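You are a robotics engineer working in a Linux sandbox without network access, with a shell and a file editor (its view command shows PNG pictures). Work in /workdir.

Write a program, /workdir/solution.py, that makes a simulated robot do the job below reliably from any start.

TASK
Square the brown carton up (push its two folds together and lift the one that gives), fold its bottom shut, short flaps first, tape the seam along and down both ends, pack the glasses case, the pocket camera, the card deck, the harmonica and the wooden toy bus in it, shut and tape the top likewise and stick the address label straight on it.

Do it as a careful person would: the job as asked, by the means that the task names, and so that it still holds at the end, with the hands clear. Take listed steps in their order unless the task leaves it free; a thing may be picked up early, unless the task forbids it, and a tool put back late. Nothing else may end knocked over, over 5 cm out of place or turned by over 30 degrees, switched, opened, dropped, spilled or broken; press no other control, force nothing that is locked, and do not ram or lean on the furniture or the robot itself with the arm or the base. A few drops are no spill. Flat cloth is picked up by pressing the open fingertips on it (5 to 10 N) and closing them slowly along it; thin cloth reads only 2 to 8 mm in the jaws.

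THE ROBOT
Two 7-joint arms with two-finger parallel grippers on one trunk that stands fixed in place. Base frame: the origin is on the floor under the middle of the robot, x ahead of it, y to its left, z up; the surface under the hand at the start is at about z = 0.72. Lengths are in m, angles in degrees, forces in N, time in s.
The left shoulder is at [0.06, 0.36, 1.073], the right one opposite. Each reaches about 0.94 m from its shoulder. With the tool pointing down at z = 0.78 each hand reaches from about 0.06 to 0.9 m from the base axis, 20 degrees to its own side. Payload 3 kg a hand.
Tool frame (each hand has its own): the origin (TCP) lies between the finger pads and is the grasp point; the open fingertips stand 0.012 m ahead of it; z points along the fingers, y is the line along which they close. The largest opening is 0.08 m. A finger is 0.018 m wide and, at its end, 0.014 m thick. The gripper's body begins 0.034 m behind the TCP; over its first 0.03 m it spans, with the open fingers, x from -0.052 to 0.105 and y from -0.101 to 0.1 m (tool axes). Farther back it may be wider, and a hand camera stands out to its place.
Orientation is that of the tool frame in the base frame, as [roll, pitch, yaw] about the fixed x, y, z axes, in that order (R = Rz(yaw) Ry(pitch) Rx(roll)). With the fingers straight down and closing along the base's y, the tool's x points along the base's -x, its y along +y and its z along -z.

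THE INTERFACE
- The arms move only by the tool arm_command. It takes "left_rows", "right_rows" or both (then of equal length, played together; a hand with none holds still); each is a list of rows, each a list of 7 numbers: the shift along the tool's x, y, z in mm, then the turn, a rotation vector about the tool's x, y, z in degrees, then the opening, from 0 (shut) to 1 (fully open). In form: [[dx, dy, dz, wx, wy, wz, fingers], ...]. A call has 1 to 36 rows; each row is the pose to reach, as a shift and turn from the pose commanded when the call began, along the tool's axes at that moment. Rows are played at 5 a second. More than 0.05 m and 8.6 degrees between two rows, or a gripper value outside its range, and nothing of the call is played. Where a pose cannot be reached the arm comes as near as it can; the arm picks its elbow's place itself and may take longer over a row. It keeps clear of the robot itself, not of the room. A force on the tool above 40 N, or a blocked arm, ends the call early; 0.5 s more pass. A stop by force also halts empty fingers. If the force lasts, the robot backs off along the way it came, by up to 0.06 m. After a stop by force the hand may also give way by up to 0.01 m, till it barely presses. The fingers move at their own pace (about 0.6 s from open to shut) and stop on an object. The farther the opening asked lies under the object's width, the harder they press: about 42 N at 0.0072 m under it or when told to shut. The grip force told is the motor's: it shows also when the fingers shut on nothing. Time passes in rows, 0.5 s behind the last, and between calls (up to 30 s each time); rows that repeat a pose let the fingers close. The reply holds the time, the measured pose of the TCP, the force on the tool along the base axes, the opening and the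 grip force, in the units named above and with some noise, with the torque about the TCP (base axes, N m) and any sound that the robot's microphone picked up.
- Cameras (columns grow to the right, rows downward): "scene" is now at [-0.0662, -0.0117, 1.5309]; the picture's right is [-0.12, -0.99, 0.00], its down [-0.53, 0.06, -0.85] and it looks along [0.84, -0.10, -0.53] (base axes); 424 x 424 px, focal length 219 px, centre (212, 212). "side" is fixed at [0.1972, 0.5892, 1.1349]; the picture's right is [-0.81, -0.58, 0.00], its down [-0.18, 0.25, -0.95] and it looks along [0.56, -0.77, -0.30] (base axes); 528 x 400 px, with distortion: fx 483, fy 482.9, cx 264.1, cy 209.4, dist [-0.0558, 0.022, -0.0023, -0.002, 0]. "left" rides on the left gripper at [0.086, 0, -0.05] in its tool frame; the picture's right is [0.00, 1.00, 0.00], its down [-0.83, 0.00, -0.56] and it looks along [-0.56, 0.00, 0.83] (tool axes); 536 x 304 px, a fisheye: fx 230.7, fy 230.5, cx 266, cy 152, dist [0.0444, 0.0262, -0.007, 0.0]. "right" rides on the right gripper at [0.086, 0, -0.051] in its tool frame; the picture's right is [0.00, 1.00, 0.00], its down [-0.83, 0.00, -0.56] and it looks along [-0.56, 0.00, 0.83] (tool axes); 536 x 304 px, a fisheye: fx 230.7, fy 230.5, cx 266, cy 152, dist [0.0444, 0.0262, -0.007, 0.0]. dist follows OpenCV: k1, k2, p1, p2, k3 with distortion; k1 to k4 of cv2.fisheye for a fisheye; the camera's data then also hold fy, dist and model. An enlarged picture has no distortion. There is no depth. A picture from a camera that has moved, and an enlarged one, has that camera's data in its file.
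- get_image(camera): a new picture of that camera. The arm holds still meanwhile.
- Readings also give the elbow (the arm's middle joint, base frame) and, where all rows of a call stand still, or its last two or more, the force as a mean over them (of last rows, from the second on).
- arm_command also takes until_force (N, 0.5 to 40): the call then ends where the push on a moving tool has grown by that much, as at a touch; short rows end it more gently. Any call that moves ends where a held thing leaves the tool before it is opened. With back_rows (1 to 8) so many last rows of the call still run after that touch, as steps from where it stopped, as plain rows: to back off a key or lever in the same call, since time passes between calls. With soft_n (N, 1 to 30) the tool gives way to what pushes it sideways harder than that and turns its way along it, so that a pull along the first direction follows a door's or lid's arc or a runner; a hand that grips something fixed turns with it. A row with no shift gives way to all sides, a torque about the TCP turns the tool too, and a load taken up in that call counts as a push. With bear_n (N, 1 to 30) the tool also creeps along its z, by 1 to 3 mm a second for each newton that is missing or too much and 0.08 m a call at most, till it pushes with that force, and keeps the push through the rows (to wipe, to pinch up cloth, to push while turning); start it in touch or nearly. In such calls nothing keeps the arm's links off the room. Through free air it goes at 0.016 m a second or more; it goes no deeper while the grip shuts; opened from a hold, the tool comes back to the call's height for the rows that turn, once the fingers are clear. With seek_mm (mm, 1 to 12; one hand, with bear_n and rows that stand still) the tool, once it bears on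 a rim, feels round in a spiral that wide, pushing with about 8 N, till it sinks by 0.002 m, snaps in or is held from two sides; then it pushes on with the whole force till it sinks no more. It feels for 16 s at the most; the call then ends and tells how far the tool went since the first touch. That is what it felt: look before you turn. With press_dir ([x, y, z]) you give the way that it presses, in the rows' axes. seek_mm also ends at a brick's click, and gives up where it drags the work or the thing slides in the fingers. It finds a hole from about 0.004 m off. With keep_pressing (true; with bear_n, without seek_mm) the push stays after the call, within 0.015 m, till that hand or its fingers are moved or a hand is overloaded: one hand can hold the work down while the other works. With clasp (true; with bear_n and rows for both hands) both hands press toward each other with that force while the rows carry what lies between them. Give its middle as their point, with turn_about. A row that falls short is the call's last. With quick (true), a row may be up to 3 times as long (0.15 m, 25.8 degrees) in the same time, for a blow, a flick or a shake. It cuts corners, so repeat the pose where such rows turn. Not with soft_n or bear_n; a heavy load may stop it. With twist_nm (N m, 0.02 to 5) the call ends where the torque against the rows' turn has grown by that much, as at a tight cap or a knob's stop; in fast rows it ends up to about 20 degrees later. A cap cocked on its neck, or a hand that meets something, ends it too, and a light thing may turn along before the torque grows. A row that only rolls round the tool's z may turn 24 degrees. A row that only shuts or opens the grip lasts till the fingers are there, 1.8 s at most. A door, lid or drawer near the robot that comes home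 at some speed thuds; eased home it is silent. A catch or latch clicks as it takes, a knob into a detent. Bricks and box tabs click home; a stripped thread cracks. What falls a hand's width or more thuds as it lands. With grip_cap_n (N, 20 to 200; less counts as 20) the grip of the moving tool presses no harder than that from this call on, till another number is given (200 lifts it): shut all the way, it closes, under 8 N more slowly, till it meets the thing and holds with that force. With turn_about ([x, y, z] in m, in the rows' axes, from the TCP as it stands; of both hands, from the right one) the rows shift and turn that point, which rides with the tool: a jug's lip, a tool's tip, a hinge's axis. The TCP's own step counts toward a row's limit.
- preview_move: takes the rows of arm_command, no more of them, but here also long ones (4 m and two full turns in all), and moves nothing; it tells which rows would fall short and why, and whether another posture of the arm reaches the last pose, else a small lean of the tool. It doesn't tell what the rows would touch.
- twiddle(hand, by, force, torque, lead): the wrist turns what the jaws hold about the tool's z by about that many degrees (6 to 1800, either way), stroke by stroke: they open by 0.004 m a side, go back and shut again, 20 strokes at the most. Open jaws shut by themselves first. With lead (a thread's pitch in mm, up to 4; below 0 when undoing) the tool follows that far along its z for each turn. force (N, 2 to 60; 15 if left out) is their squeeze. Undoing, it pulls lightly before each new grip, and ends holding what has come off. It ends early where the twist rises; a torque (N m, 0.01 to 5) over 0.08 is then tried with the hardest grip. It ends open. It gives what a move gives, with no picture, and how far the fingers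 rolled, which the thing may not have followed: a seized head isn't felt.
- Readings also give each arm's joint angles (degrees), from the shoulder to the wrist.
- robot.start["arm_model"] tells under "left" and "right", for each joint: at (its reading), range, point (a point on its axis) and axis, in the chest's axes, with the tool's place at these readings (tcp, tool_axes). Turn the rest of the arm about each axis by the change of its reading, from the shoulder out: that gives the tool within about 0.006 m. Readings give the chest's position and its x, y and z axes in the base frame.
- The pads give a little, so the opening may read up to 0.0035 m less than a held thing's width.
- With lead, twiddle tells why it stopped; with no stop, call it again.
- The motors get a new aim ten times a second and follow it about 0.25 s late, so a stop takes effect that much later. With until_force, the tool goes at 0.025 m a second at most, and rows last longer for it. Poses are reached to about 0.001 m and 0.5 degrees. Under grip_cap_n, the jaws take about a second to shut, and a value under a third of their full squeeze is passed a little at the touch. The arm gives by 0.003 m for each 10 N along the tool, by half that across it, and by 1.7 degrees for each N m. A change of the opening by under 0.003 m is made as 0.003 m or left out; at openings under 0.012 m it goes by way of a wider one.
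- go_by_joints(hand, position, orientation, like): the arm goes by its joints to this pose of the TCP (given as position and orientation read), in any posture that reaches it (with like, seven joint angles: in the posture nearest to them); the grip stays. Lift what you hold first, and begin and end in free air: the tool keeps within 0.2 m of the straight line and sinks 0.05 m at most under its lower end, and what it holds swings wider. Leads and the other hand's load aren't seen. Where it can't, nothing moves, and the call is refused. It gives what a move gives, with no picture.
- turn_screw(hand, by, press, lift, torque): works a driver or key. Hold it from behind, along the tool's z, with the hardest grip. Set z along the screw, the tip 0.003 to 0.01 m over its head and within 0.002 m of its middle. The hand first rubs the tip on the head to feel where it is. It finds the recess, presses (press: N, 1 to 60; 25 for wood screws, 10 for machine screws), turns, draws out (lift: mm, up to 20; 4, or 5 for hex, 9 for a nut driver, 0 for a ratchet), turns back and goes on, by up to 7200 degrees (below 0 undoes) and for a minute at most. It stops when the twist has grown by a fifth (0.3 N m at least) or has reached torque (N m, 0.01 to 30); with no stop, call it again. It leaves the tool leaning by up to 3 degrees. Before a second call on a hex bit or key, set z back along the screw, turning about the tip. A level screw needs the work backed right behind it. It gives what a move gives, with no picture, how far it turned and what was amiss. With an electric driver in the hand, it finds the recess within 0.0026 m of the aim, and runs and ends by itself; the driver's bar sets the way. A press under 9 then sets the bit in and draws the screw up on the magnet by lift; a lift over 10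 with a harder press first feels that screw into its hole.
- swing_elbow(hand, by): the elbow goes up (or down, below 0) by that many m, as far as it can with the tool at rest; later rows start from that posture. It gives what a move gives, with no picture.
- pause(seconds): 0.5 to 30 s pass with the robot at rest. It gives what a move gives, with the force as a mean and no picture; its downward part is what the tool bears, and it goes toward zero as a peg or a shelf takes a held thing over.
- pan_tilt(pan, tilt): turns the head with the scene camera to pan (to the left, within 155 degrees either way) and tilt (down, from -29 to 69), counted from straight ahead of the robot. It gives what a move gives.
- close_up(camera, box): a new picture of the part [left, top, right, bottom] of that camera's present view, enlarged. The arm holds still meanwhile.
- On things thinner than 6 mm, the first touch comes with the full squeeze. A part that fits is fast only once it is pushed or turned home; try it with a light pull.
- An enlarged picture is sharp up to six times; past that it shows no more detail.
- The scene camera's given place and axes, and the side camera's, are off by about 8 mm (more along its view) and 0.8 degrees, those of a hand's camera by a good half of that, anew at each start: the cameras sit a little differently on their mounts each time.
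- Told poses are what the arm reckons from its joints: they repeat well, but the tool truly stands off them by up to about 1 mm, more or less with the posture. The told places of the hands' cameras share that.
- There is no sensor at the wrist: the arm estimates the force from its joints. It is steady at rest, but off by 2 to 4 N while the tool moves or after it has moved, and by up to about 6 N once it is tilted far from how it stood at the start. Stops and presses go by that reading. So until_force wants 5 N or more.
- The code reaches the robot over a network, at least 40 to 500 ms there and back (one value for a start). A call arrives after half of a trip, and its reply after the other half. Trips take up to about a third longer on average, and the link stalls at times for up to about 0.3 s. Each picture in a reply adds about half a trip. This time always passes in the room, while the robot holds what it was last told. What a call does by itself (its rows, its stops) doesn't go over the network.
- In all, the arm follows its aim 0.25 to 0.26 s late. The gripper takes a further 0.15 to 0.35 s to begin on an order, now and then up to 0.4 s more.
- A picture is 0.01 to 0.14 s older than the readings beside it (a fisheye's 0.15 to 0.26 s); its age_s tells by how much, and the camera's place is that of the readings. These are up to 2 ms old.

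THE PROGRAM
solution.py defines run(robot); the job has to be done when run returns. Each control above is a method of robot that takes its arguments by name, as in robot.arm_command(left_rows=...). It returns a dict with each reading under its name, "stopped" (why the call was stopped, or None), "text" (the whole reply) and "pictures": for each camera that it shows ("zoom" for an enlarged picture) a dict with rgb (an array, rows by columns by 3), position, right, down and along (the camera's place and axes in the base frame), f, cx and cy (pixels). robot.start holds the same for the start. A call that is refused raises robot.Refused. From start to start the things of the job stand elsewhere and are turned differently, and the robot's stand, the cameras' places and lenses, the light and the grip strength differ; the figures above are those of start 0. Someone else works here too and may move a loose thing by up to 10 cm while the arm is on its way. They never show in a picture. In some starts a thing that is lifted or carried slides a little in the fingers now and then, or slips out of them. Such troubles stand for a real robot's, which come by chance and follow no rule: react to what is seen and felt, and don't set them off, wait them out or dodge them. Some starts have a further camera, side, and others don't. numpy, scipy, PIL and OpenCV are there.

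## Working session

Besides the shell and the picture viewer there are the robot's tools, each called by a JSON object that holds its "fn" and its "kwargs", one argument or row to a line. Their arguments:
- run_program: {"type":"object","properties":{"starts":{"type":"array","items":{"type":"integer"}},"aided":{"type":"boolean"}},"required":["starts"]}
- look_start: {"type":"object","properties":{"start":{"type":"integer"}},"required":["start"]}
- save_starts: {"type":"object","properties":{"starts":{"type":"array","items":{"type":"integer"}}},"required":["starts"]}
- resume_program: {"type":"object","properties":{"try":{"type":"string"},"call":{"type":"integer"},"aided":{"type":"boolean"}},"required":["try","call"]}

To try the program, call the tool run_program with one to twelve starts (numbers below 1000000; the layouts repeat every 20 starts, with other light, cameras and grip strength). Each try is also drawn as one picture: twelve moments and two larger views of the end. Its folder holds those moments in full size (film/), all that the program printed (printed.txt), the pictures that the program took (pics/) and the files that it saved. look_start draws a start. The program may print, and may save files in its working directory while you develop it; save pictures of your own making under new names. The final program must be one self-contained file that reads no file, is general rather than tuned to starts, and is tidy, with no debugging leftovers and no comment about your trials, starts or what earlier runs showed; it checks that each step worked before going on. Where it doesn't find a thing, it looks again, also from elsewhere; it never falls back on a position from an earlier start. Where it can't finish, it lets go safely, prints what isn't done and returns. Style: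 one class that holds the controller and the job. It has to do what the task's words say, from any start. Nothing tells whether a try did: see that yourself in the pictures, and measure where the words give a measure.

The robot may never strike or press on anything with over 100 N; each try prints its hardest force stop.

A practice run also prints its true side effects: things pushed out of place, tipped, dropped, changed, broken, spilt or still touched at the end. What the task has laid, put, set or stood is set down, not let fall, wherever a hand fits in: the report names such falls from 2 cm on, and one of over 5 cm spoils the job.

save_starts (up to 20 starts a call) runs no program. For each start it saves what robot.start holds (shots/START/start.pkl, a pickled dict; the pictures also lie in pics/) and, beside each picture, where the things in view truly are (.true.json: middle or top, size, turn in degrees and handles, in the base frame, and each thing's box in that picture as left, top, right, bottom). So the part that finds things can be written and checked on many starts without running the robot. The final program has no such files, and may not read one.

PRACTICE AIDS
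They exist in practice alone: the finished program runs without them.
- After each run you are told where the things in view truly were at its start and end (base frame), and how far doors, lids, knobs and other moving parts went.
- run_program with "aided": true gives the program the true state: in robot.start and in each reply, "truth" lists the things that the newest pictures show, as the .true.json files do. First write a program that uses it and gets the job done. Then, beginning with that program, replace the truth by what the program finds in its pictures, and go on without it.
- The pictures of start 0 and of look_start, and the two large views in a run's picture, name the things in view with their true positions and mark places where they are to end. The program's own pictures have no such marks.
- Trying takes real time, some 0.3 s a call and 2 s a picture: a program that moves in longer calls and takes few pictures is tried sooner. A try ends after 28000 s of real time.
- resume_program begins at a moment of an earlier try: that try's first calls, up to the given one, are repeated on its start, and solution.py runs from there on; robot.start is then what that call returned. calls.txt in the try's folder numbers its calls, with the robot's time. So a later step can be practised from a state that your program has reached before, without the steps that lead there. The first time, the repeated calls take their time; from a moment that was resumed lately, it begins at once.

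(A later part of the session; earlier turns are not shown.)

```bash
cd /workdir; cat w/src/c_vision.py; cat w/lib.py; cat w/t2.py; cat w/t4.py
```

```text
# ------------------------------------------------------------------------------------------ vision

def make_view(camera, picture):
    """A picture with its camera's data, and how green each pixel is."""
    rgb = picture["rgb"].astype(np.float32)
    smooth = cv2.GaussianBlur(rgb, (0, 0), 0.8)
    green = (smooth[..., 1] - smooth[..., [0, 2]].max(-1)) / (smooth[..., 1] + 12)
    level = np.median(green[green > 0.08]) if np.mean(green > 0.08) > 0.01 else 0.2
    return dict(camera=camera, rgb=rgb, green=np.clip(green / level * 1.6 - 0.2, 0, 1).astype(np.float32),
                eye=np.array(picture["position"], float),
                axes=np.column_stack([picture["right"], picture["down"], picture["along"]]),
                focal=np.array([picture["f"], picture.get("fy", picture["f"])]),
                centre=np.array([picture["cx"], picture["cy"]]) - 0.5,
                dist=picture["dist"] if picture.get("model") == "fisheye" else None, blind=[])


def corrected(view, error):
    """The view with its camera shifted and turned along its own axes."""
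    turn = Rotation.from_rotvec(error[3:], degrees=True).as_matrix()
    return dict(view, eye=view["eye"] + view["axes"] @ error[:3], axes=view["axes"] @ turn)


def project(view, points):
    ray = (points - view["eye"]) @ view["axes"]
    if view["dist"] is None:
        return view["centre"] + view["focal"] * ray[..., :2] / np.maximum(ray[..., 2:], 1e-3)
    radius = np.linalg.norm(ray[..., :2], axis=-1, keepdims=True) + 1e-12
    angle = np.minimum(np.arctan2(radius, ray[..., 2:]), 1.6)
    bent = angle * (1 + sum(k * angle ** (2 * i + 2) for i, k in enumerate(view["dist"])))
    return view["centre"] + view["focal"] * ray[..., :2] * bent / radius


def in_picture(view, pixels, margin=0):
    height, width = view["green"].shape
    inside = np.all((pixels >= margin) & (pixels <= [width - 1 - margin, height - 1 - margin]), -1)
    if view["dist"] is not None:
        inside &= np.linalg.norm(pixels - view["centre"], axis=-1) < 1.1 * view["focal"][0]
    return inside


def lookup(image, pixels):
    pixels = pixels.astype(np.float32)
    return cv2.remap(image, pixels[..., 0], pixels[..., 1], cv2.INTER_LINEAR, borderMode=cv2.BORDER_REPLICATE)


def corners_of(bodies):
    return np.vstack([solid.reshape(-1, 3) for body in bodies for solid in body])


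def outline(view, bodies, others=(), spacing=0.005):
    """Points on the visible outlines of bodies, each of which is a list of solids of one colour.

    A point is given by two indices into the stacked corners, its fraction of the way between them, the
    outward direction across the line of sight, and the number of its body.
    """
    eye, found, first = view["eye"], [], 0
    solids = [(number, solid) for number, body in enumerate(bodies) for solid in body]
    for number, solid in solids:
        n = solid.shape[1]
        normals, offsets = faces(solid)
        front = normals @ eye > offsets
        for k in range(n):
            j = (k + 1) % n
            for a, b, f, g in ((k, j, k, n), (n + k, n + j, k, n + 1), (j, n + j, k, j)):
                if front[f] != front[g]:
                    found.append((first + a, first + b, number, *(normals[f] + normals[g])))
        first += 2 * n
    found = np.array(found)
    corners, ends = corners_of(bodies), found[:, :2].astype(int)
    counts = (np.linalg.norm(corners[ends[:, 1]] - corners[ends[:, 0]], axis=1) / spacing + 0.25).astype(int)
    fraction = np.concatenate([(np.arange(c) + 0.5) / max(c, 1) for c in counts])[:, None]
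    found, ends = np.repeat(found, counts, 0), np.repeat(ends, counts, 0)
    run = corners[ends[:, 1]] - corners[ends[:, 0]]
    points = corners[ends[:, 0]] + run * fraction
    sight = unit(points - eye)
    out = unit(np.cross(run, sight))
    out *= np.sign(np.sum(out * found[:, 3:], 1))[:, None]
    keep = in_picture(view, project(view, points), 4)
    for number, solid in solids + [(-1, solid) for solid in [*others, *view["blind"]]]:
        depth = np.where(found[:, 2:3] == number, 0.012, -0.012)
        for beside in (0.0005, 0.004):
            keep &= ~hides(solid, eye, points + out * beside + sight * depth)
    return dict(ends=ends[keep], fraction=fraction[keep], points=points[keep], out=out[keep],
                along=unit(run[keep]), body=found[keep, 2].astype(int))


def edge_strength(view, line, offsets):
    """Colour contrast and the rise in green, outward across outline points, at offsets in pixels."""
    pixels = project(view, line["points"])
    along = unit(project(view, line["points"] + line["along"] * 1e-4) - pixels)
    normal = along[:, ::-1] * [1, -1]
    gain = np.sum((project(view, line["points"] + line["out"] * 1e-4) - pixels) * normal, 1) / 1e-4
    normal *= np.sign(gain)[:, None]
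    track = pixels[:, None] + normal[:, None] * offsets[:, None]

    def sample(image, shift):
        return sum(lookup(image, track + (normal * shift + along * s)[:, None]) for s in (-1.2, 0, 1.2)) / 3

    inner, outer = sample(view["rgb"], -0.9), sample(view["rgb"], 0.9)
    contrast = np.linalg.norm(outer - inner, axis=-1) / (np.linalg.norm(outer + inner, axis=-1) / 2 + 100)
    return pixels, normal, np.abs(gain), contrast, sample(view["green"], 2.5) - sample(view["green"], -2.5)


def match(view, line, reach, polarity, plain):
    """The likeliest edge within reach of each outline point, with a weight for it."""
    distance = np.linalg.norm(line["points"] - view["eye"], axis=1)
    span = np.maximum(reach * view["focal"][0] / distance, 2.0)
    offsets = np.arange(-np.ceil(span.max()) - 1, np.ceil(span.max()) + 1.1, 0.5)
    pixels, normal, gain, contrast, rise = edge_strength(view, line, offsets)
    trust = np.clip(rise * polarity[:, None], 0, 1) + plain
    peak = (contrast >= np.roll(contrast, 1, 1)) & (contrast > np.roll(contrast, -1, 1))
    score = np.sqrt(contrast) * trust * peak * np.clip(1 - 0.6 * (offsets / span[:, None]) ** 2, 0, 1)
    score[np.abs(offsets) > span[:, None]] = 0
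    rows, best = np.arange(len(pixels)), np.clip(score.argmax(1), 1, len(offsets) - 2)
    before, here, after = (contrast[rows, best + k] for k in (-1, 0, 1))
    offset = offsets[best] + np.clip(0.25 * (before - after) / (before - 2 * here + after - 1e-9), -0.5, 0.5)
    weight = (score[rows, best] > 0) * np.minimum(trust[rows, best], 1) * np.clip(here / 0.08 - 0.25, 0, 1)
    return dict(line, normal=normal, target=pixels + normal * offset[:, None], weight=weight, gain=gain)


def fit(views, model, guess, spread, reaches, others=(), plain=0.0, lens=None, inside_green=0):
    """Move the model's parameters till its outlines lie on edges in the views.

    spread tells how far each parameter may be off, reaches how far edges are sought in each round,
    plain what an edge counts that has no green behind it. lens(values, view) gives a view whose camera
    depends on the parameters. The first inside_green bodies are green themselves. Returns the values
    and the length of outline, as a share of the visible one, that met an edge.
    """
    guess, spread = np.array(guess, float), np.array(spread, float)
    lens = lens or (lambda values, view: view)
    values, share = guess.copy(), 0.0
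    for reach in reaches:
        bodies, matches = model(values), []
        for view in views:
            line = outline(lens(values, view), bodies, others)
            if len(line["points"]):
                polarity = np.where(line["body"] < inside_green, -1, 1)
                matches.append((view, match(lens(values, view), line, reach, polarity, plain)))
        if not matches:
            return values, 0.0
        weight = np.concatenate([m["weight"] for _, m in matches])
        gain = np.concatenate([m["gain"] for _, m in matches])

        def misses(trial):
            corners, found = corners_of(model(trial)), []
            for view, m in matches:
                points = corners[m["ends"][:, 0]] * (1 - m["fraction"]) + corners[m["ends"][:, 1]] * m["fraction"]
                found.append(np.sum((project(lens(trial, view), points) - m["target"]) * m["normal"], 1))
            return np.concatenate(found)

        miss = misses(values)
        slopes = np.column_stack([(misses(values + step) - miss) / 0.01 for step in np.diag(spread * 0.01)])
        scale, change = np.maximum(reach * gain / 3, 0.6), np.zeros(len(guess))
        for _ in range(8):
            trust = 0.3 * weight / (1 + ((miss + slopes @ change) / scale) ** 2) ** 2 / scale ** 2
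            normal = slopes.T @ (slopes * trust[:, None]) + np.eye(len(guess))
            change = np.linalg.solve(normal, -slopes.T @ (trust * miss) - (values - guess) / spread)
        values = values + change * spread
        close = np.abs(miss + slopes @ change) < np.maximum(0.002 * gain, 1.0)
        share = float(np.mean(close * (weight > 0.15)))
    return values, share


def plan_of(views, centre, reach, z, layer, cell=0.002):
    """A layer of each view laid onto a level grid; not a number where the view doesn't show it."""
    xs, ys = (np.arange(c - r, c + r, cell) for c, r in zip(centre[:2], np.broadcast_to(reach, 2)))
    grid = np.stack([*np.meshgrid(xs, ys, indexing="ij"), np.full((len(xs), len(ys)), z)], -1)
    plans = []
    for view in views:
        pixels = project(view, grid)
        seen = in_picture(view, pixels)
        for solid in view["blind"]:
            seen &= ~hides(solid, view["eye"], grid.reshape(-1, 3)).reshape(seen.shape)
        plans.append(np.where(seen, lookup(layer(view), pixels), np.nan))
    return grid, np.array(plans)


def best_place(grid, inside, around, length, width, angles, rim=0.012):
    """The place and angle of a rectangle with the most of inside under it and of around about it."""
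    cell = grid[1, 0, 0] - grid[0, 0, 0]
    half = int((np.hypot(length, width) / 2 + 1.5 * rim) / cell) + 1
    x, y = np.mgrid[-half:half + 1, -half:half + 1] * cell
    best = (-np.inf,)
    for angle in angles:
        beyond = np.maximum(np.abs(x * cos(angle) + y * sin(angle)) - length / 2,
                            np.abs(y * cos(angle) - x * sin(angle)) - width / 2)
        score = sum(cv2.filter2D(layer.astype(np.float32), -1, (mask / mask.sum()).astype(np.float32),
                                 borderType=cv2.BORDER_CONSTANT)
                    for layer, mask in ((inside, (beyond < 0) * (1 + 3.0 * (beyond > -rim))),
                                        (around, (beyond > 0) & (beyond < rim))))
        k = np.unravel_index(score.argmax(), score.shape)
        best = max(best, (float(score[k]), grid[k][0], grid[k][1], angle))
    return np.array(best[1:]), best[0]


def colour_layer(view, colour):
    """How well each pixel has a colour, from 0 to 1."""
    rgb = cv2.GaussianBlur(view["rgb"], (0, 0), 1.0)
    red, green, blue = rgb.transpose(2, 0, 1)
    top = rgb.max(-1) + 12
    excess = {"red": (red - np.maximum(green, blue)) / top - 0.28,
              "blue": (blue - np.maximum(red, green)) / top - 0.1,
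              "yellow": (np.minimum(red, green) - blue - np.abs(red - green)) / top - 0.14,
              "grey": 0.32 - (rgb.max(-1) - rgb.min(-1)) / top,
              "dark": 0.65 - top / 267}[colour]
    return np.clip(excess / 0.16, 0, 1) * (1 - view["green"])


def free_plan(views, centre, reach, z, cell):
    """Where some view sees the green board through a level plane."""
    grid, plans = plan_of(views, centre, reach, z, lambda view: view["green"], cell)
    return grid, np.where(np.isnan(plans), 0, plans).max(0)


def mean_plan(views, centre, reach, z, layer, cell=0.002):
    grid, plans = plan_of(views, centre, reach, z, layer, cell)
    return grid, np.nansum(plans, 0) / np.maximum(np.sum(~np.isnan(plans), 0), 1)


def find_board(views, z):
    """The work board's x, y, direction, depth and length, or None."""
    grid, green = mean_plan(views, (0.75, 0.0), (0.45, 1.0), z, lambda view: view["green"], 0.005)
    mask = cv2.morphologyEx((green > 0.5).astype(np.uint8), cv2.MORPH_OPEN, np.ones((3, 3)))
    count, labels, stats, _ = cv2.connectedComponentsWithStats(cv2.dilate(mask, np.ones((13, 13))))
    if count < 2:
        return None
    points = grid[(labels == 1 + stats[1:, cv2.CC_STAT_AREA].argmax()) & (mask > 0)]
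    (x, y), sides, angle = cv2.minAreaRect(points[:, :2].astype(np.float32))
    return np.array([x, y, wrap(angle + 90 * (sides[0] > sides[1])), *sorted(sides)]) if max(sides) > 0.6 else None


def find_thing(views, name, centre, reach, floor, others):
    """The place (x, y, direction) of one of the goods, the gun or the label near a centre, or None."""
    def plan(z, layer):
        return mean_plan(views, centre, reach, floor + z, layer)

    if name == "tape gun":
        grid, red = plan(0.04, lambda view: colour_layer(view, "red"))
        green = plan(0.04, lambda view: view["green"])[1]
        handle, score = best_place(grid, red - 1, green - 2 * red, 0.125, 0.024, range(-60, 61, 4))
        guess, plain = np.r_[handle[:2] + 0.0395 * heading(handle[2])[:2], handle[2]], 0.4
    elif name == "label":
        grid, dark = plan(LABEL_HEIGHT, lambda view: colour_layer(view, "dark"))
        grey = plan(LABEL_HEIGHT, lambda view: colour_layer(view, "grey"))[1]
        light = plan(LABEL_HEIGHT, lambda view: view["rgb"].min(-1) / 255)[1]
        guess, score = best_place(grid, grey + 2 * light - 1, grey * dark - 2 * light, LABEL_LENGTH, LABEL_WIDTH,
                                  range(-40, 41, 4))
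        plain = 1.0
    else:
        length, width, height = GOODS[name]["size"]
        grid, green = plan(height * 0.7, lambda view: view["green"])
        colour = plan(height, lambda view: colour_layer(view, GOODS[name]["colour"]))[1]
        guess, score = best_place(grid, colour - 2 * green, green - colour, length, width, range(0, 180, 6))
        plain = 0.3
    place, share = fit(views, lambda values: thing_bodies(name, values, floor), guess, (0.01, 0.01, 5),
                       (0.01, 0.006, 0.004, 0.0025), others, plain)
    return place, share, score


def find_carton(views, form, expected, reach, floor, others):
    """The carton's values (see carton_body) near the expected ones, and how much of its outline agrees."""
    grid, free = free_plan(views, expected, reach, floor + 0.004, 0.004)
    if form == "lying":
        size = 2 * (CREASE_LONG + FLAP), 2 * (HALF_LONG + HALF_SHORT * max(cos(expected[3]), 0) ** 3 + CARD)
    else:
        size = 2 * (HALF_LONG + CARD), 2 * (HALF_SHORT + CARD)
    place, _ = best_place(grid, -2 * free, free, *size, expected[2] + np.arange(-87, 90, 3), 0.016)
    values = np.r_[place, expected[3:]]
    return fit(views, lambda trial: [carton_body(form, trial, floor)], values, (0.02, 0.02, 5, 5, 8, 8, 8, 8),
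               (0.02, 0.014, 0.009, 0.006, 0.004, 0.003), others, 0.15)
import pickle,glob,sys,time,warnings
warnings.filterwarnings('ignore')
for _f in sorted(glob.glob('/workdir/w/src/[a-d]_*.py')): exec(compile(open(_f).read(),_f,'exec'))
np.set_printoptions(precision=4,suppress=True,linewidth=180)
def things(t):
    t=t or []; t=t['things'] if isinstance(t,dict) else t
    return {x['name']:x for x in t}
def draw(view,solids,others=(),s=2,crop=None,g=0.8,polarity=1,plain=0.3):
    im=cv2.resize((255*(view['rgb']/255)**g).astype(np.uint8),None,fx=s,fy=s,interpolation=cv2.INTER_CUBIC)
    L=outline(view,solids,others)
    if len(L['points']):
        px=(project(view,L['points'])+0.5)*s-0.5
        for p in px: cv2.circle(im,tuple(int(x) for x in np.round(p)),1,(0,255,255),-1)
        if crop:
            lo=np.maximum(px.min(0)-crop,0).astype(int); hi=(px.max(0)+crop).astype(int); im=im[lo[1]:hi[1],lo[0]:hi[0]]
    return im
def sheet(ims,cols,w=None,out='/workdir/w/v.png'):
    if w: ims=[cv2.resize(i,None,fx=w/max(i.shape[:2]),fy=w/max(i.shape[:2]),interpolation=cv2.INTER_AREA) for i in ims]
    rows=[ims[i:i+cols] for i in range(0,len(ims),cols)]
    R=[np.hstack([np.pad(i,((0,max(j.shape[0] for j in r)-i.shape[0]+2),(0,2),(0,0))) for i in r]) for r in rows]
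    W=max(r.shape[1] for r in R); M=np.vstack([np.pad(r,((0,0),(0,W-r.shape[1]),(0,0))) for r in R]); cv2.imwrite(out,M[...,::-1]); print(M.shape)
def ortho(view,c,reach,z,cell=0.0005,tick=0.01,g=0.8):
    grid,P=plan_of([view],c,reach,z,lambda v:v['green'],cell); im=lookup(view['rgb'],project(view,grid)); im=np.ascontiguousarray((255*(im/255)**g).astype(np.uint8)[::-1,::-1])
    H,W=im.shape[:2]; x1,y1=grid[-1,-1,:2]
    for x in np.arange(-40,41)*tick:
        for y in np.arange(-60,61)*tick:
            r,k=int(round((x1-c[0]-x)/cell)),int(round((y1-c[1]-y)/cell))
            if 0<=r<H and 0<=k<W:
                im[r,k]=(0,255,255)
                if round(x/tick)%5==0 and round(y/tick)%5==0: cv2.circle(im,(k,r),2,(255,0,255),-1)
    return im
exec(open('/workdir/w/lib.py').read())
def flat(x,y,yaw,z):
    # carton x -> -y of board frame, carton y -> up
    return placed(carton_solids(2.0),np.array([x,y,z+CARD+HALF_SHORT*sin(2)]),rz(yaw)@np.array([[0,0,-1],[-1,0,0],[0,1,0.]]))
def mk(d):
    v=make_view(d['cam'],d['pic'])
    if d['cam'] in HANDS:
        R=v['axes']@np.array([[0,-.829,-.559],[1,0,0],[0,-.559,.829]]).T; p=v['eye']-R@[.086,0,-.05]
        v['blind']=placed(hand_solids(1.0)[:3],p,R)
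    return v
CAMS=('left','right','scene')
def calib(D,useflat=True,zfix=None):
    views=[mk(d) for d in D[1:2]+D[3:11]]
    grid,P=plan_of(views,[0.75,-0.2],[0.4,0.8],0.725,lambda v:v['green'],0.004)
    G=(np.nan_to_num(np.nanmean(P,0))>0.5).astype(np.uint8); G=cv2.morphologyEx(G,cv2.MORPH_OPEN,np.ones((3,3)))
    free=np.nan_to_num(np.nanmean(P,0))
    n,lab,st,_=cv2.connectedComponentsWithStats(cv2.dilate(G,np.ones((15,15)))); k=1+st[1:,4].argmax()
    pts=grid[(lab==k)&(G>0)][:,:2].astype(np.float32); (x,y),(w,l),a=cv2.minAreaRect(pts)
    if w>l: w,l,a=l,w,a+90
    a=wrap(a)
    f,sc=best_place(grid,1-free,free,0.262,0.38,a+np.arange(-10,11,2))
    def model(v): return [placed([block(v[4],v[5],-0.009,0)],at(v,v[3]),rz(v[2]))]+([flat(*v[6:9],v[3])] if useflat else [])
    lens=lambda v,view:corrected(view,v[9+6*CAMS.index(view['camera']):][:6])
    g=[x,y,a,zfix or 0.725,w,l,*f]+[0]*18; sp=[.02,.02,2,1e-5 if zfix else .02,.02,.02,.02,.02,3]+([.005]*3+[.5]*3)*2+[.012]*3+[.8]*3
    v,share=fit(views,model,g,sp,[.025,.018,.012,.008,.005,.003,.002],lens=lens,inside_green=1)
    return v,share,[lens(v,w) for w in views],model
if __name__=='__main__':
  for s in (3,5,7,19):
    D=pickle.load(open(f'/workdir/runs/067_start{s}/views.pkl','rb')); T={}
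    for c in ("scene","left","right"): T.update(things(__import__("json").load(open(f"/workdir/shots/{s}/pics/000_{c}.true.json"))))
    print(s,T['green work board']['centre'],T['green work board']['yaw'],(np.array(T['brown carton']['centre'])+T['brown carton back wall']['centre'])/2)
    for uf,zf in ((1,None),):
        t=time.time(); v,share,views,model=calib(D,uf,zf); print('  ',v[:9],round(share,2),np.round(v[9:21]*([1e3]*3+[1]*3+[1e3]*3+[1]*3),1),round(time.time()-t,1))
exec(open('/workdir/w/t2.py').read().replace("def flat","def flat_").split("if __name__")[0].replace("flat(*v[6:9],v[3])","carton_body('lying',[*v[6:9],2],v[3])"))
N={'toy bus':'wooden toy bus','tape gun':'red tape gun','label':'address label'}
for s in (3,5,7,19):
    D=pickle.load(open(f'/workdir/runs/067_start{s}/views.pkl','rb')); T={}
    for d in D: T.update(things(d['truth']))
    print(s,find_board([mk(D[0])],.72))
    v,share,V,model=calib(D)
    for n in [*GOODS,'tape gun','label']:
        t=T[N.get(n,n)]; c=np.array(t['centre'])
        if n=='tape gun': c=c+rz(t['yaw'])@[-.048,-.017,0]
        t0=time.time(); p,sh,sc=find_thing(V[1:],n,v[:2],(.26,.55),v[3],model(v)[1]); o='%-14s %s %.1f sh %.2f sc %.2f %.1fs |'%(n,np.round((p[:2]-c[:2])*1e3,1),wrap(p[2]-t['yaw'],0,90),sh,sc,time.time()-t0)
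        for w in (V[2::2] if c[1]<-.2 else V[1::2]):
            p,sh,sc=find_thing([w],n,c,.2,v[3],model(v)[1]); o+=' %.0f,%.0f %.2f %.2f |'%(*(p[:2]-c[:2])*1e3,sh,sc)
        print(o)
```

```bash
cd /workdir; cat w/base.py; cat w/ex.py
```

```text
import numpy as np, cv2, pickle
from scipy.spatial.transform import Rotation as Rot

def unit(v):
    v=np.asarray(v,float); return v/np.linalg.norm(v)
def frame(z,y=None,x=None):
    z=unit(z)
    if y is not None:
        y=np.asarray(y,float); y=unit(y-z*(y@z)); x=np.cross(y,z)
    else:
        x=np.asarray(x,float); x=unit(x-z*(x@z)); y=np.cross(z,x)
    return np.column_stack([x,y,z])
DOWN=frame([0,0,-1],[0,1,0])
class Base:
    def __init__(s,robot):
        s.r=robot; s.last=robot.start; s.P={}; s.R={}; s.g={}
        for h in('left','right'): s.sync(h); s.g[h]=min(1,s.last[h+'_finger_gap']/0.08)
    def sync(s,h):
        s.P[h]=np.array(s.last[h+'_position'],float); s.R[h]=Rot.from_euler('xyz',s.last[h+'_orientation'],degrees=True).as_matrix()
    def rows(s,h,poses):
        P0,R0=s.P[h],s.R[h]
        return [[*map(float,R0.T@(p-P0)*1000),*map(float,Rot.from_matrix(R0.T@R).as_rotvec(degrees=True)),float(g)] for p,R,g in poses]
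    def line(s,h,p,R=None,g=None,step=0.04,ang=8,n=None):
        p=np.asarray(p,float); R=s.R[h] if R is None else R; g=s.g[h] if g is None else g
        rv=Rot.from_matrix(s.R[h].T@R).as_rotvec()
        n=n or max(1,int(np.ceil(max(np.linalg.norm(p-s.P[h])/step,np.degrees(np.linalg.norm(rv))/ang))))
        return [(s.P[h]+(p-s.P[h])*k/n, s.R[h]@Rot.from_rotvec(rv*k/n).as_matrix(), g) for k in range(1,n+1)]
    def play(s,paths,**kw):
        n=max(len(p) for p in paths.values())
        paths={h:p+[p[-1]]*(n-len(p)) for h,p in paths.items()}
        for i in range(0,n,36):
            s.last=s.r.arm_command(**{h+'_rows':s.rows(h,p[i:i+36]) for h,p in paths.items()},**kw)
            for h,p in paths.items(): s.P[h],s.R[h],s.g[h]=p[i:i+36][-1]
            extra=[l for l in s.last['text'].split('\n') if not l.startswith(('t:','left_','right_','chest','head pan','left joints allow','right joints allow','stops so far'))]
            if extra: print('NOTE',' / '.join(extra)[:330])
            for h in paths:
                e=np.linalg.norm(s.P[h]-s.last[h+'_position'])
                if e>0.022 and not s.last['stopped']: print('OFF',h,np.round(s.P[h],3),s.last[h+'_position'])
            if s.last['stopped'] or any('short' in l for l in extra):
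                for h in paths: s.sync(h)
                if not kw.get('until_force') and not getattr(s,'go_on',0): raise SystemExit('STOP '+' '.join(rd(s.last,h) for h in paths))
                break
        return s.last
    def move(s,h,p,R=None,g=None,step=0.04,ang=8,**kw):
        return s.play({h:s.line(h,p,R,g,step,ang)},**kw)
def RX(a): return Rot.from_euler('x',a,degrees=True).as_matrix()
def RY(a): return Rot.from_euler('y',a,degrees=True).as_matrix()
def RZ(a): return Rot.from_euler('z',a,degrees=True).as_matrix()
def project(pic,p):
    d=np.asarray(p,float)-np.array(pic['position']); x,y,z=d@pic['right'],d@pic['down'],d@pic['along']
    fy=pic.get('fy',pic['f'])
    if pic.get('model')=='fisheye':
        r=np.hypot(x,y); t=np.arctan2(r,z); k=pic['dist']; td=t*(1+k[0]*t**2+k[1]*t**4+k[2]*t**6+k[3]*t**8); sc=td/np.maximum(r,1e-9)
        return np.stack([pic['cx']+pic['f']*x*sc,pic['cy']+fy*y*sc],-1)
    return np.stack([pic['cx']+pic['f']*x/z,pic['cy']+fy*y/z],-1)
def things(r):
    t=r.get('truth',[]); t=t['things'] if isinstance(t,dict) else t
    return {x['name']:x for x in t}
def zoom(robot,cam,p,size,pic=None):
    pic=pic or robot.get_image(camera=cam)['pictures'][cam]
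    u,v=project(pic,p); h=size/2/np.linalg.norm(np.array(p)-pic['position'])*pic['f']
    H,W=pic['rgb'].shape[:2]
    box=[int(max(0,u-h)),int(max(0,v-h)),int(min(W,u+h)),int(min(H,v+h))]
    try: return robot.close_up(camera=cam,box=box)
    except robot.Refused as e: print('zoom refused',e,box)
def rd(r,h):
    return '%s t=%.1f p=%s F=%s T=%s gap=%.4f q=%s'%(h[0],r['t'],r[h+'_position'],r[h+'_contact_force'],r[h+'_torque'],r[h+'_finger_gap'],[int(x) for x in r[h+'_joint angles']])
def ang(robot,cam='scene'):
    T=things(robot.get_image(camera=cam)); o=[]
    for n,t in sorted(T.items()):
        if 'now' in t and 'carton' in n: o.append('%s=%g'%(''.join(w[:2] for w in n.split()[2:]),t['now']))
    c=T.get('brown carton',{})
    return ' '.join(o)+' | %s yaw %s tilt %s'%(c.get('centre'),c.get('yaw'),c.get('tilt')),T
def F(r): return 'FL=%s FR=%s'%(r.get('left_mean force',r['left_contact_force']),r.get('right_mean force',r['right_contact_force']))
def gunframe(psi,al):
    s=RZ(psi)@np.array([1,0,0]); a=np.radians(al); z=np.array([0,0,1.])
    u=np.sin(a)*s-np.cos(a)*z; v=-np.cos(a)*s-np.sin(a)*z
    return np.column_stack([u,v,np.cross(u,v)])
def FR(r,h='right'): return 'F=%s T=%s'%(r.get(h+'_mean force',r[h+'_contact_force']),r[h+'_torque'])

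ZB=0.729
def both(b,L,R,n=None,step=0.04,**k):
    n=max(n or 1,len(b.line('left',*L,step=step)),len(b.line('right',*R,step=step)))
    return b.play({'left':b.line('left',*L,n=n),'right':b.line('right',*R,n=n)},**k)
def carton(robot):
    s,T=ang(robot); print(s)
    for cam in ('left','right'):
        if not all('brown carton '+n+' wall' in T for n in('left','right')): T.update(things(robot.get_image(camera=cam)))
    W=[T.get('brown carton '+n+' wall') for n in('left','right')]
    if all(W):
        a,c=[np.array(w['centre']) for w in W]; print('   centre',(a+c)/2,'axis',np.round(unit(a-c),3)); return (a+c)/2,unit(a-c),T
    print('walls not seen',list(T)); return None,None,T
def square(b,robot):
    x=0.668; T0=things(robot.get_image(camera='scene'))['brown carton']; M=RZ(T0['yaw']+90); O=np.array([*T0['centre'][:2],0]); print('start',T0)
    def poses(*a): return [(O+M@(p-[0.705,-0.11,0]),M@R,g) for p,R,g in poses0(*a)]
    def poses0(th,fl,fr,shift,lamL,lamR):
        t=np.radians(th)
        A=np.array([x,0.0-shift,ZB+0.0035]); C=A+[0,-0.22-0.16*np.cos(t),0.16*np.sin(t)]
        RL=RX(-lamL)@RZ(-90)@DOWN; RR=RX(-lamR)@RZ(90)@DOWN
        l=np.radians(lamL)
        pl=np.array([x,A[1]+0.009+0.004*np.sin(2*l),ZB+0.012*np.cos(l)+0.009*np.sin(l)+np.interp(th,[25,50],[0.002,0.006])])+np.array(fl)/1800
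        r=0.003*np.sin(min(t,np.pi/2))
        pr=C-RR@np.array([-0.009-r,0,0.0045])+np.array(fr)/[1800,1800,3000]
        return (pl,RL,0.0),(pr,RR,0.0)
    def force(th,P,T):
        t=np.radians(th); return np.array([0,P*np.cos(t)+T*np.sin(t),-P*np.sin(t)+T*np.cos(t)])
    L,R=poses(2,[0,12,0],[0,-12,0],0,0,0)
    both(b,(L[0]+[0,0,0.06],L[1],0.0),(R[0]+[0,0,0.06],R[1],0.0)); both(b,L,R,step=0.01)
    both(b,*poses(2,[0,-31,0],[0,31,0],0,0,0),n=10)
    S=np.array([(2,31,0,0,0,0),(5,28,0,0,0,0),(10,22,1,0,0,0),(17,18,2,0,0,3),(25,14,3,0.008,0,8),(35,11,3,0.025,0,16),(45,10,3,0.045,8,25),(55,10,3,0.065,16,33),(65,11,3,0.085,25,40),(75,12,3,0.095,32,44),(86,12,3,0.095,35,45)])
    PL=[];PR=[]
    for k in np.linspace(0,10,37)[1:]:
        th,P,T,shift,lamL,lamR=[np.interp(k,range(11),S[:,j]) for j in range(6)]
        fr=force(th,P,T); L,R=poses(th,[0,-fr[1]*np.interp(th,[25,35,86],[1,0.6,0.3]),0],fr,shift,lamL,lamR); PL.append(L); PR.append(R)
    r=b.play({'left':PL,'right':PR}); print(F(r),ang(robot)[0])
    PL=[];PR=[]
    for th in np.arange(89,135.1,2):
        L,R=poses(th,[0,0,0],force(th,np.interp(th,[86,100,120,135],[12,10,5,2]),3),0.095,35,45); back=np.interp(th,[87,95,135],[0,0.012,0.12])
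        PL.append((L[0]+[0,back,back*1.5],L[1],0.0)); PR.append(R)
    r=b.play({'left':PL,'right':PR}); print(F(r),ang(robot)[0])
    r=robot.pause(seconds=30); print(F(r))
    b.play({'right':[poses(th,[0,0,0],[0,0,0],0.095,35,45)[1] for th in np.arange(130,79,-5)]})
    b.move('right',b.P['right']+[0,-0.03,0.04])
def clasp(h,c,n,half,a,g,be=12):
    n=np.array(n,float)*(-1 if h=='left' else 1); ax=n*(-1 if h=='left' else 1)
    d=Rot.from_rotvec(ax*np.radians(a)).apply([0,0,-1.]); be=np.radians(be)
    return np.array(c)-n*(half+0.012*np.cos(be)+0.009*np.sin(be)),frame(np.cos(be)*n+np.sin(be)*d,x=np.sin(be)*n-np.cos(be)*d),g
def roll(b,robot,c,n,half,c2,top,g=0.4,a0=-90,n2=None):
    n2=n if n2 is None else n2
    C=lambda c,half,a,n=n:(clasp('left',c,n,half,a,g),clasp('right',c,n,half,a,g))
    up=np.array([0,0,1.])
    both(b,*C(c+up*0.08,half+0.04,a0)); both(b,*C(c,half+0.02,a0),step=0.02)
    r=both(b,*C(c,half-0.0065,a0),step=0.004); print('clasp',F(robot.pause(seconds=0.6)),ang(robot)[0])
    both(b,*C([c[0],c[1],top],half-0.0065,a0),step=0.02)
    P=[C(np.r_[(c+(c2-c)*k/15)[:2],top],half-0.0065,a0+6*k,unit(n+(n2-n)*k/15)) for k in range(1,16)]
    b.play({'left':[p[0] for p in P],'right':[p[1] for p in P]}); print('rolled',F(robot.pause(seconds=0.6))); carton(robot)
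    both(b,*C(c2+up*0.006,half-0.0065,a0+90,n2),step=0.02); both(b,*C(c2,half-0.0065,a0+90,n2),step=0.002); print('down',F(robot.pause(seconds=0.6)))
    both(b,*C(c2,half+0.02,a0+90,n2),step=0.006); both(b,*C(c2+up*0.15,half+0.06,a0+90,n2))
def dump(T):
    for k,t in T.items():
        if 'carton' in k and 'centre' in t: print(k[13:],t.get('centre'),t.get('pivot'),t.get('now'))
UP=np.array([0,0,1.])
def sfpose(h,c,ax,x,hh,lam=15,gam=15):
    o=ax*(1 if h=='left' else -1); far=np.cross(ax,UP); l=np.radians(lam); g=np.radians(gam)
    z=-o*np.sin(l)-UP*np.cos(l); ot=o*np.cos(l)-UP*np.sin(l)
    R=frame(z,x=-far*np.cos(g)+ot*np.sin(g))
    sy=-np.sign(R[:,1]@o)
    tip=c+o*(0.110-x)+UP*hh+far*0.005
    return tip-R@np.array([0,sy*0.047,0.012]),R,1.0
def shorts(b,robot,c,ax,hold=10):
    P=lambda x,hh:(sfpose('left',c,ax,x,hh),sfpose('right',c,ax,x,hh))
    both(b,*P(-0.04,0.12)); both(b,*P(-0.025,0.058))
    K=[(-0.012,0.056),(0.002,0.055),(0.017,0.05),(0.028,0.04),(0.034,0.028),(0.038,0.014),(0.038,0.002),(0.038,-0.008)]
    K=[P(*[np.interp(t,range(8),[k[j] for k in K]) for j in(0,1)]) for t in np.arange(0,7.1,0.5)]
    b.play({'left':[k[0] for k in K],'right':[k[1] for k in K]}); print(F(robot.pause(seconds=0.6)),ang(robot)[0])
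    both(b,*P(0.037,-0.025),step=0.004); both(b,*P(0.031,-0.035),step=0.003); print(F(robot.pause(seconds=hold)),ang(robot)[0])
    both(b,*P(0.03,0.11),step=0.03); print(ang(robot)[0])
def yaw(b,robot,c,psi0,c2,psi1,z=0.975,lift=0.06):
    def pin(psi,z,g,cc): return np.array([cc[0],cc[1],z])+RZ(psi)@[-0.0817,0,0],RZ(psi-90)@DOWN,g
    b.move('right',*pin(psi0,z+0.06,0.4,c)); b.move('right',*pin(psi0,z,0.4,c),step=0.02); r=b.play({'right':[pin(psi0,z,0.0,c)]*5},grip_cap_n=20)
    b.move('right',*pin(psi0,z+lift,0.0,c),step=0.015)
    b.play({'right':[pin(psi0+(psi1-psi0)*k/18,z+lift,0.0,c+(c2-c)*k/18) for k in range(1,19)]})
    b.move('right',*pin(psi1,z,0.0,c2),step=0.007); b.play({'right':[pin(psi1,z,0.3,c2)]*4}); b.move('right',*pin(psi1,z+0.05,0.3,c2))
def lean(az,lam,cam=1):
    o=RZ(az)@np.array([1.,0,0]); l=np.radians(lam)
    return frame(-o*np.sin(l)-UP*np.cos(l),x=-o*cam)
def touch(p,n,R,g=0.0,press=0.0):
    m=R.T@n; d=0.009*abs(m[0])+(0.014+0.04*g)*abs(m[1])
    return p+n*(d-press)-R[:,2]*0.012,R,g
def lfpose(h,c,ax,s,r,th,R,press=0.0,g=0.0):
    o=np.cross(UP,ax)*(1 if h=='left' else -1); t=np.radians(th); n=o*np.cos(t)+UP*np.sin(t)
    return touch(c+ax*s+o*(0.0817-r*np.sin(t))+UP*r*np.cos(t)+n*0.00175,n,R,g,press)
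def longs(b,robot,c,ax):
    a0=np.degrees(np.arctan2(ax[1],ax[0])); RL=lean(a0+135,45); RR=lean(a0-65,48,-1)
    P=lambda th,pr=0.0:(lfpose('left',c,ax,-0.055,0.06,th,RL,pr),lfpose('right',c,ax,-0.025,0.045,th,RR,pr))
    L,R=P(0,-0.02); both(b,(L[0]+UP*0.06,RL,0.0),(R[0]+UP*0.06,RR,0.0)); both(b,L,R)
    K=[P(th,np.interp(th,[0,30,80,90],[0,0.002,0.002,0.004])) for th in range(0,91,5)]
    b.play({'left':[k[0] for k in K],'right':[k[1] for k in K]}); print(F(robot.pause(seconds=0.6)),ang(robot)[0])
    b.play({'left':[lfpose('left',c,ax,-0.055-0.004*k,0.06+0.0043*k,90,RL,0.004,0.125*k) for k in range(1,6)]}); print(F(robot.pause(seconds=0.6)),ang(robot)[0])
    b.move('right',b.P['right']+[0,-0.03,0.05]); b.move('left',b.P['left']-UP*0.003); print(F(robot.pause(seconds=0.6)),ang(robot)[0])
TG=RY(-20)@DOWN; PG=np.array([0.68,-0.622,0.7565]); tcpG=PG-[0.870,-0.656,0.758]
def getgun(b,robot):
    b.move('right',[0.68,-0.4,1.02],RZ(45)@DOWN,0.7); b.move('right',PG+[-0.02,0,0.12],TG,0.7)
    b.move('right',PG+[0,0,0.012],step=0.02); b.move('right',PG,step=0.003)
    b.play({'right':[(PG,TG,0.0)]*6},grip_cap_n=200); print(rd(b.last,'right'))
    b.move('right',PG+[0,0,0.04],step=0.01); b.move('right',[0.66,-0.6,1.0])
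def gunpose(c,psi,s,z,al):
    G=gunframe(psi,al); return c+RZ(psi)@[s,0,0]+UP*z+G@tcpG,G@TG,0.0
def gunpath(b,c,psi,K,step=0.008):
    out=[]
    for a,e in zip(K,K[1:]):
        a,e=np.array(a),np.array(e); n=int(np.ceil(max(np.linalg.norm((e-a)[:2])/step,abs(e[2]-a[2])/3,1)))
        out+=[gunpose(c,psi,*(a+(e-a)*k/n)) for k in range(1,n+1)]
    return b.play({'right':out})
def snap(robot,cam,p=None,size=0.3):
    r=robot.get_image(camera=cam)
    if p is not None: zoom(robot,cam,p,size,r['pictures'][cam])
    return things(r)
def prev(b,robot,tag,**paths):
    n=max(len(p) for p in paths.values()); paths={h:p+[p[-1]]*(n-len(p)) for h,p in paths.items()}
    try: t=robot.preview_move(**{h+'_rows':b.rows(h,p) for h,p in paths.items()})['text']
    except robot.Refused as e: t='REFUSED '+str(e)
    print(tag,'|',' / '.join(l for l in t.split('\n') if not l.startswith(('t:','left_','right_','chest','head pan')))[:260])
def flip(b,robot,c,n,c2,n2,z0=0.84):
    half=0.0835; g=0.9; z1=ZB+0.9128-z0
    C=lambda c,z,half,a,n:[clasp(h,[c[0],c[1],z],n,half,a,g,12*np.cos(np.radians(a))) for h in('left','right')]
    both(b,*C(c,1.0,half+0.06,-90,n)); both(b,*C(c,0.93,half+0.04,-180,n)); both(b,*C(c,z0,half+0.02,-180,n),step=0.02)
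    both(b,*C(c,z0,half-0.0065,-180,n),step=0.004); print('clasp',F(robot.pause(seconds=0.6)),ang(robot)[0])
    both(b,*C(c,0.92,half-0.0065,-180,n),step=0.02)
    P=[C(c+(c2-c)*k/30,0.92,half-0.0065,-180+6*k,unit(n+(n2-n)*k/30)) for k in range(1,31)]
    b.play({'left':[p[0] for p in P],'right':[p[1] for p in P]}); print('rolled',F(robot.pause(seconds=0.6))); carton(robot)
    both(b,*C(c2,z1+0.008,half-0.0065,0,n2),step=0.02); both(b,*C(c2,z1-0.001,half-0.0065,0,n2),step=0.002); print('down',F(robot.pause(seconds=0.6)))
    print(rd(b.last,'left')); print(rd(b.last,'right'))
    both(b,*C(c2,z1,half+0.02,0,n2),step=0.006); both(b,*C(c2,1.0,half+0.06,0,n2))
def prebend(b,robot,c,ax,top=68):
    a0=np.degrees(np.arctan2(ax[1],ax[0]))
    def P(th,off=0.0):
        out=[]
        for az,s in((a0+90,-0.03),(a0-90,0.03)):
            o=RZ(az)@np.array([1.,0,0]); R=lean(az,55); t=np.radians(th)
            e=c+ax*s+o*(0.080+0.081*np.sin(t))+UP*0.081*np.cos(t)
            out.append((e+R@[0.009+off,0,0.005],R,0.0))
        return out
    L,R=P(0,0.015); both(b,(L[0]+UP*0.04,L[1],0.0),(R[0]+UP*0.04,R[1],0.0)); both(b,L,R)
    K=[P(th) for th in np.arange(0,top+1,top/12)]
    b.play({'left':[k[0] for k in K],'right':[k[1] for k in K]}); print(F(robot.pause(seconds=0.6)),ang(robot)[0])
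    K=[P(th,0.003) for th in np.arange(top,15,-10)]+[P(15,0.03)]
    b.play({'left':[k[0] for k in K],'right':[k[1] for k in K]})
def turn(b,robot,c,az0,c2,az1,rad,z,lift,lam=0,k=-90):
    def pin(az,z,g,cc): o=RZ(az)@np.array([1.,0,0]); return np.array([cc[0],cc[1],z])+o*rad,Rot.from_rotvec(np.cross(UP,o)*np.radians(lam)).as_matrix()@RZ(az+k)@DOWN,g
    b.move('right',*pin(az0,z+0.06,0.4,c)); b.move('right',*pin(az0,z,0.4,c),step=0.02); b.play({'right':[pin(az0,z,0.0,c)]*5},grip_cap_n=20)
    b.play({'right':[pin(az0,z+lift,0.0,c)]*2+[pin(az0+(az1-az0)*j/18,z+lift,0.0,c+(c2-c)*j/18) for j in range(1,19)]})
    b.move('right',*pin(az1,z,0.0,c2),step=0.007); b.play({'right':[pin(az1,z,0.3,c2)]*4}); b.move('right',*pin(az1,z+0.05,0.3,c2))
def grab(b,robot,h,p,R,g=1.0):
    p=np.array(p); b.move(h,[p[0],p[1],max(b.P[h][2],p[2]+0.1)],R,g); b.move(h,p+UP*0.025); b.move(h,p,step=0.01); f0=b.last
    b.play({h:[(p,R,0.0)]*7},grip_cap_n=20); f1=b.last
    b.move(h,p+UP*0.03,step=0.01); print('grab',FR(f0,h),FR(f1,h),FR(robot.pause(seconds=0.6),h),b.last[h+'_finger_gap'])
def bring(b,robot,p,R,S,RS):
    grab(b,robot,'left',p,R); b.move('left',[p[0],p[1],p[2]+0.06]); b.move('left',[S[0],S[1],p[2]+0.06],RS); b.move('left',[S[0],S[1],p[2]+0.008]); b.move('left',[S[0],S[1],p[2]+0.001],step=0.004)
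    b.play({'left':[(b.P['left'],RS,1.0)]*4}); b.move('left',b.P['left']+UP*0.06); b.move('left',[0.55,0.42,0.98],RZ(-90)@DOWN)
TI=RY(15)@DOWN
def inpose(c,ax,lam,h,g,ds=0.0):
    Y=RZ(np.degrees(np.arctan2(ax[1],ax[0]))-90); l=np.radians(lam)
    return c+ax*(-0.0785*np.sin(l)+ds)+UP*h,Y@RX(-lam)@TI,g
def put(b,robot,c,ax,lam,h,w,M=np.eye(3)):
    I=lambda *a:(lambda p,R,g:(p,M@R,g))(*inpose(c,ax,*a))
    b.move('right',[*b.P['right'][:2],0.985]); b.move('right',*I(0,0.25,0.0)); b.move('right',*I(0,0.17,0.0),step=0.03); r=b.move('right',*I(0,max(h,0.08),0.0),step=0.015); print('in',FR(r))
    r=b.move('right',*I(lam,h+0.012,0.0),step=0.012,ang=4); print('low',FR(r)); r=b.move('right',*I(lam,h,0.0),step=0.004); print('down',rd(r,'right'))
    g=min(1,(w+0.012)/0.08); b.play({'right':[I(lam,h,g)]*4}); b.move('right',*I(lam,h+0.03,g),step=0.015); b.move('right',*I(0,0.085,g)); see(robot)
def push(b,robot,c,ax,sg):
    I=lambda *a:inpose(c,ax,*a)
    b.play({'right':[I(0,0.085,0.0)]*3}); b.move('right',*I(11*sg,0.06,0.0)); r=b.move('right',*I(11*sg,0.031,0.0),step=0.008); print('pusher',FR(r))
    r=b.play({'right':[I(11*sg*(1-k/10),0.031,k/10,0.0002*k*sg) for k in range(1,11)]+[I(0,0.031,1.0,0.002*sg)]}); print('pushed',FR(r))
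    b.move('right',*I(0,0.085,0.8)); see(robot)
def see(robot,cam='right'):
    T=things(robot.get_image(camera=cam)); print('   ',' | '.join('%s %s y%g t%g'%(n.split()[-1],t['centre'],t['yaw'],t['tilt']) for n,t in T.items() if n in('brown carton','glasses case','pocket camera','card deck','harmonica','wooden toy bus') )); return T
def grab2(b,robot,h,name,z,Rf,g=1.0,over=None):
    for k in range(3):
        t=see(robot,h)[name]; p=np.array([*t['centre'][:2],z]); R=Rf(t['yaw']%180-90)
        b.move(h,[p[0],p[1],max(min(b.P[h][2],p[2]+0.12),p[2]+0.06)],R,g); b.move(h,p+UP*0.025); b.move(h,p,step=0.01); f0=b.last
        b.play({h:[(p,R,0.0)]*7},grip_cap_n=20); w=b.last[h+'_finger_gap']
        b.go_on=1; r=b.move(h,p+UP*0.05,step=0.0126); b.go_on=0; print('grab',name,FR(f0,h),w,r[h+'_finger_gap'],r['stopped'])
        if not r['stopped']: return p,R
        b.move(h,p+UP*0.15,R,g)
    raise SystemExit('no grasp')
def lowest(R,gap):
    P=[[sx*0.009,sy*(gap/2+k),0.012] for sx in(-1,1) for sy in(-1,1) for k in(0,0.014)]+[[sx*0.01,sy*(gap/2+0.024),-0.012] for sx in(-1,1) for sy in(-1,1)]+[[sx*0.02,sy*0.094,-0.034] for sx in(-1,1) for sy in(-1,1)]+[[-0.052,0,-0.045],[0.096,0,-0.05],[0.105,0,-0.068]]
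    return -(np.array(P)@R[2]).min()
def sfang(th,r=0.045):
    t=np.radians(th); return r*np.sin(t),r*np.cos(t)
def shorts2(b,robot,c,ax,K2,hold):
    P=lambda x,hh:(sfpose('left',c,ax,x,hh),sfpose('right',c,ax,x,hh))
    both(b,*P(-0.04,0.12)); both(b,*P(-0.025,0.058))
    K=[(-0.012,0.056),(0.002,0.055),(0.017,0.05),(0.028,0.04),(0.034,0.028),(0.038,0.014),(0.038,0.002),(0.038,-0.008)]
    K=[P(*[np.interp(t,range(8),[k[j] for k in K]) for j in(0,1)]) for t in np.arange(0,7.1,0.5)]
    b.play({'left':[k[0] for k in K],'right':[k[1] for k in K]}); print(F(robot.pause(seconds=0.6)),ang(robot)[0])
    for k in K2: both(b,*P(*k),step=0.004); print(k,F(robot.pause(seconds=0.6)),ang(robot)[0])
    for s in hold: print(F(robot.pause(seconds=s)))
    both(b,*P(0.03,0.11),step=0.03); print(ang(robot)[0]); robot.pause(seconds=10); print(ang(robot)[0])
def drag(b,robot,c,az0,c2,az1,th=30,r=0.058):
    def pin(az,g,cc,out=0.0):
        o=RZ(az)@np.array([1.,0,0]); t=np.radians(th); up=o*np.sin(t)+UP*np.cos(t)
        return cc+o*0.0817+up*(r+out),frame(-up,x=np.cross(o,UP)),g
    b.move('right',*pin(az0,0.5,c,0.10)); b.move('right',*pin(az0,0.5,c),step=0.02); b.play({'right':[pin(az0,0.0,c)]*6},grip_cap_n=20); print(rd(b.last,'right'))
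    for j in range(3):
        b.play({'right':[pin(az0+(az1-az0)*k/18,0.0,c+(c2-c)*k/18) for k in range(6*j+1,6*j+7)]}); print(rd(b.last,'right'))
    b.play({'right':[pin(az1,0.4,c2)]*4}); b.move('right',*pin(az1,0.4,c2,0.06))
def longs2(b,robot,c,ax,t0=-36):
    a0=np.degrees(np.arctan2(ax[1],ax[0])); RL=lean(a0+135,45); RR=lean(a0-65,48,-1)
    P=lambda th,pr=0.0:(lfpose('left',c,ax,-0.055,0.06,th,RL,pr),lfpose('right',c,ax,-0.025,0.045,th,RR,pr))
    L,R=P(t0,-0.035); both(b,(L[0]+UP*0.12,RL,0.0),(R[0]+UP*0.12,RR,0.0)); both(b,L,R); print(ang(robot)[0])
    K=[P(th,np.interp(th,[t0,0,30,80,90],[-0.01,0,0.002,0.002,0.004])) for th in range(t0,1,6)]
    b.play({'left':[k[0] for k in K],'right':[k[1] for k in K]}); print(F(robot.pause(seconds=0.6)),ang(robot)[0])
    for A in (range(5,21,5),range(25,46,5),range(50,91,5)):
        K=[P(th,np.interp(th,[0,30,80,90],[0,0.002,0.002,0.004])) for th in A]
        b.play({'left':[k[0] for k in K],'right':[k[1] for k in K]}); print(F(robot.pause(seconds=0.6)),ang(robot)[0])
    b.play({'left':[lfpose('left',c,ax,-0.055-0.004*k,0.06+0.0043*k,90,RL,0.004,0.125*k) for k in range(1,6)]}); print(F(robot.pause(seconds=0.6)),ang(robot)[0])
    b.move('right',b.P['right']+[0,-0.03,0.05]); b.move('left',b.P['left']-UP*0.003); print(F(robot.pause(seconds=0.6)),ang(robot)[0])
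def drag(b,robot,c,az0,c2,az1,t0=36,r=0.064):
    def pin(az,g,cc,th=0,up=0.0):
        o=RZ(az)@np.array([1.,0,0]); t=np.radians(th)
        return cc+o*(0.0817+r*np.sin(t))+UP*(r*np.cos(t)+up),frame(-UP,x=np.cross(o,UP)),g
    b.move('right',*pin(az0,0.7,c,t0,0.08)); b.move('right',*pin(az0,0.7,c,t0),step=0.02)
    b.play({'right':[pin(az0,0.35*(1-k/8),c,t0*(1-k/8)) for k in range(9)]+[pin(az0,0.0,c)]*4},grip_cap_n=20); print(rd(b.last,'right')); carton(robot)
    for j in range(3):
        b.play({'right':[pin(az0+(az1-az0)*k/18,0.0,c+(c2-c)*k/18) for k in range(6*j+1,6*j+7)]}); print(rd(b.last,'right'))
    carton(robot)
    b.play({'right':[pin(az1,0.2,c2)]*3+[pin(az1,0.2+0.06*k,c2,t0*k/6) for k in range(1,7)]}); b.move('right',*pin(az1,0.56,c2,t0,0.06))
def tape(b,robot,top):
    c,n,T=carton(robot); c[2]=top; psi=np.degrees(np.arctan2(n[1],n[0]))%180
    ax=RZ(psi-180)@np.array([1.,0,0]); lat=np.cross(UP,ax)
    getgun(b,robot)
    b.move('right',*gunpose(c+[0,-0.15,0],psi,-0.13,0.08,-25)); b.move('right',*gunpose(c,psi,-0.14,0.03,0))
    def go(*K,step=0.006):
        gunpath(b,c,psi,[go.k,*K],step); go.k=K[-1]; print(K[-1],FR(b.last),b.last['right_finger_gap'])
    go.k=(-0.14,0.03,0)
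    go((-0.133,-0.05,10),step=0.015); print(rd(b.last,'right'))
    go((-0.121,-0.05,10),step=0.003); go((-0.121,-0.005,10)); go((-0.119,0.004,10),(-0.114,0.009,5),(-0.105,0.0095,0)); go((-0.01,0.0095,-10))
    b.move('left',b.P['left']+UP*0.025); RL=lean(psi-180+95,50)
    b.move('left',*touch(c+lat*0.055+UP*0.02,UP,RL,0.9)); r=b.move('left',*touch(c+lat*0.055,UP,RL,0.9,0.005),step=0.005); print(FR(r,'left'))
    go((0.03,0.009,-15),(0.07,0.009,-20)); go((0.108,0.008,-35),(0.113,0.008,-55)); go((0.122,0.007,-62),(0.128,0,-66),(0.128,-0.008,-68),(0.119,-0.010,-68))
    go((0.119,-0.05,-68)); print(rd(b.last,'right'))
    go((0.135,-0.05,-68)); go((0.135,0.03,-55),(0.13,0.09,-35),step=0.02)
    b.move('right',*gunpose(c+[0,-0.15,0],psi,0.08,0.09,-35))
    b.move('left',b.P['left']+[0,0.03,0.05]); b.move('left',[0.55,0.25,1.05],DOWN)
    b.move('right',[0.66,-0.6,1.0],TG); snap(robot,'scene',c+[0,0,-0.03],0.3); carton(robot)
    b.move('right',PG+[0,0,0.03],step=0.02); r=b.move('right',PG+[0,0,0.001],step=0.004)
    b.play({'right':[(b.P['right'],TG,0.7)]*4}); b.move('right',PG+[-0.02,0,0.12]); b.move('right',[0.6,-0.4,1.05],DOWN)
def LR(p,az=0,k=90): return RZ(az)@RY(p-90)@RZ(k)@DOWN
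def lab(robot,cam='right'):
    t=things(robot.get_image(camera=cam)).get('address label'); return t and (t['centre'],t['yaw'],t['tilt'],t['foot_top_z'])
def labpose(H,az,a,gap,p=57,L=0.036,deep=0.017):
    R=LR(p,az); f=RZ(az)@np.array([1.,0,0]); t=np.radians(a); e=H-f*L*np.cos(t)+UP*L*np.sin(t); n=R[:,1]*np.sign(R[2,1])
    return e+R[:,2]*(deep-0.012)+n*gap/2,R,gap/0.08
```

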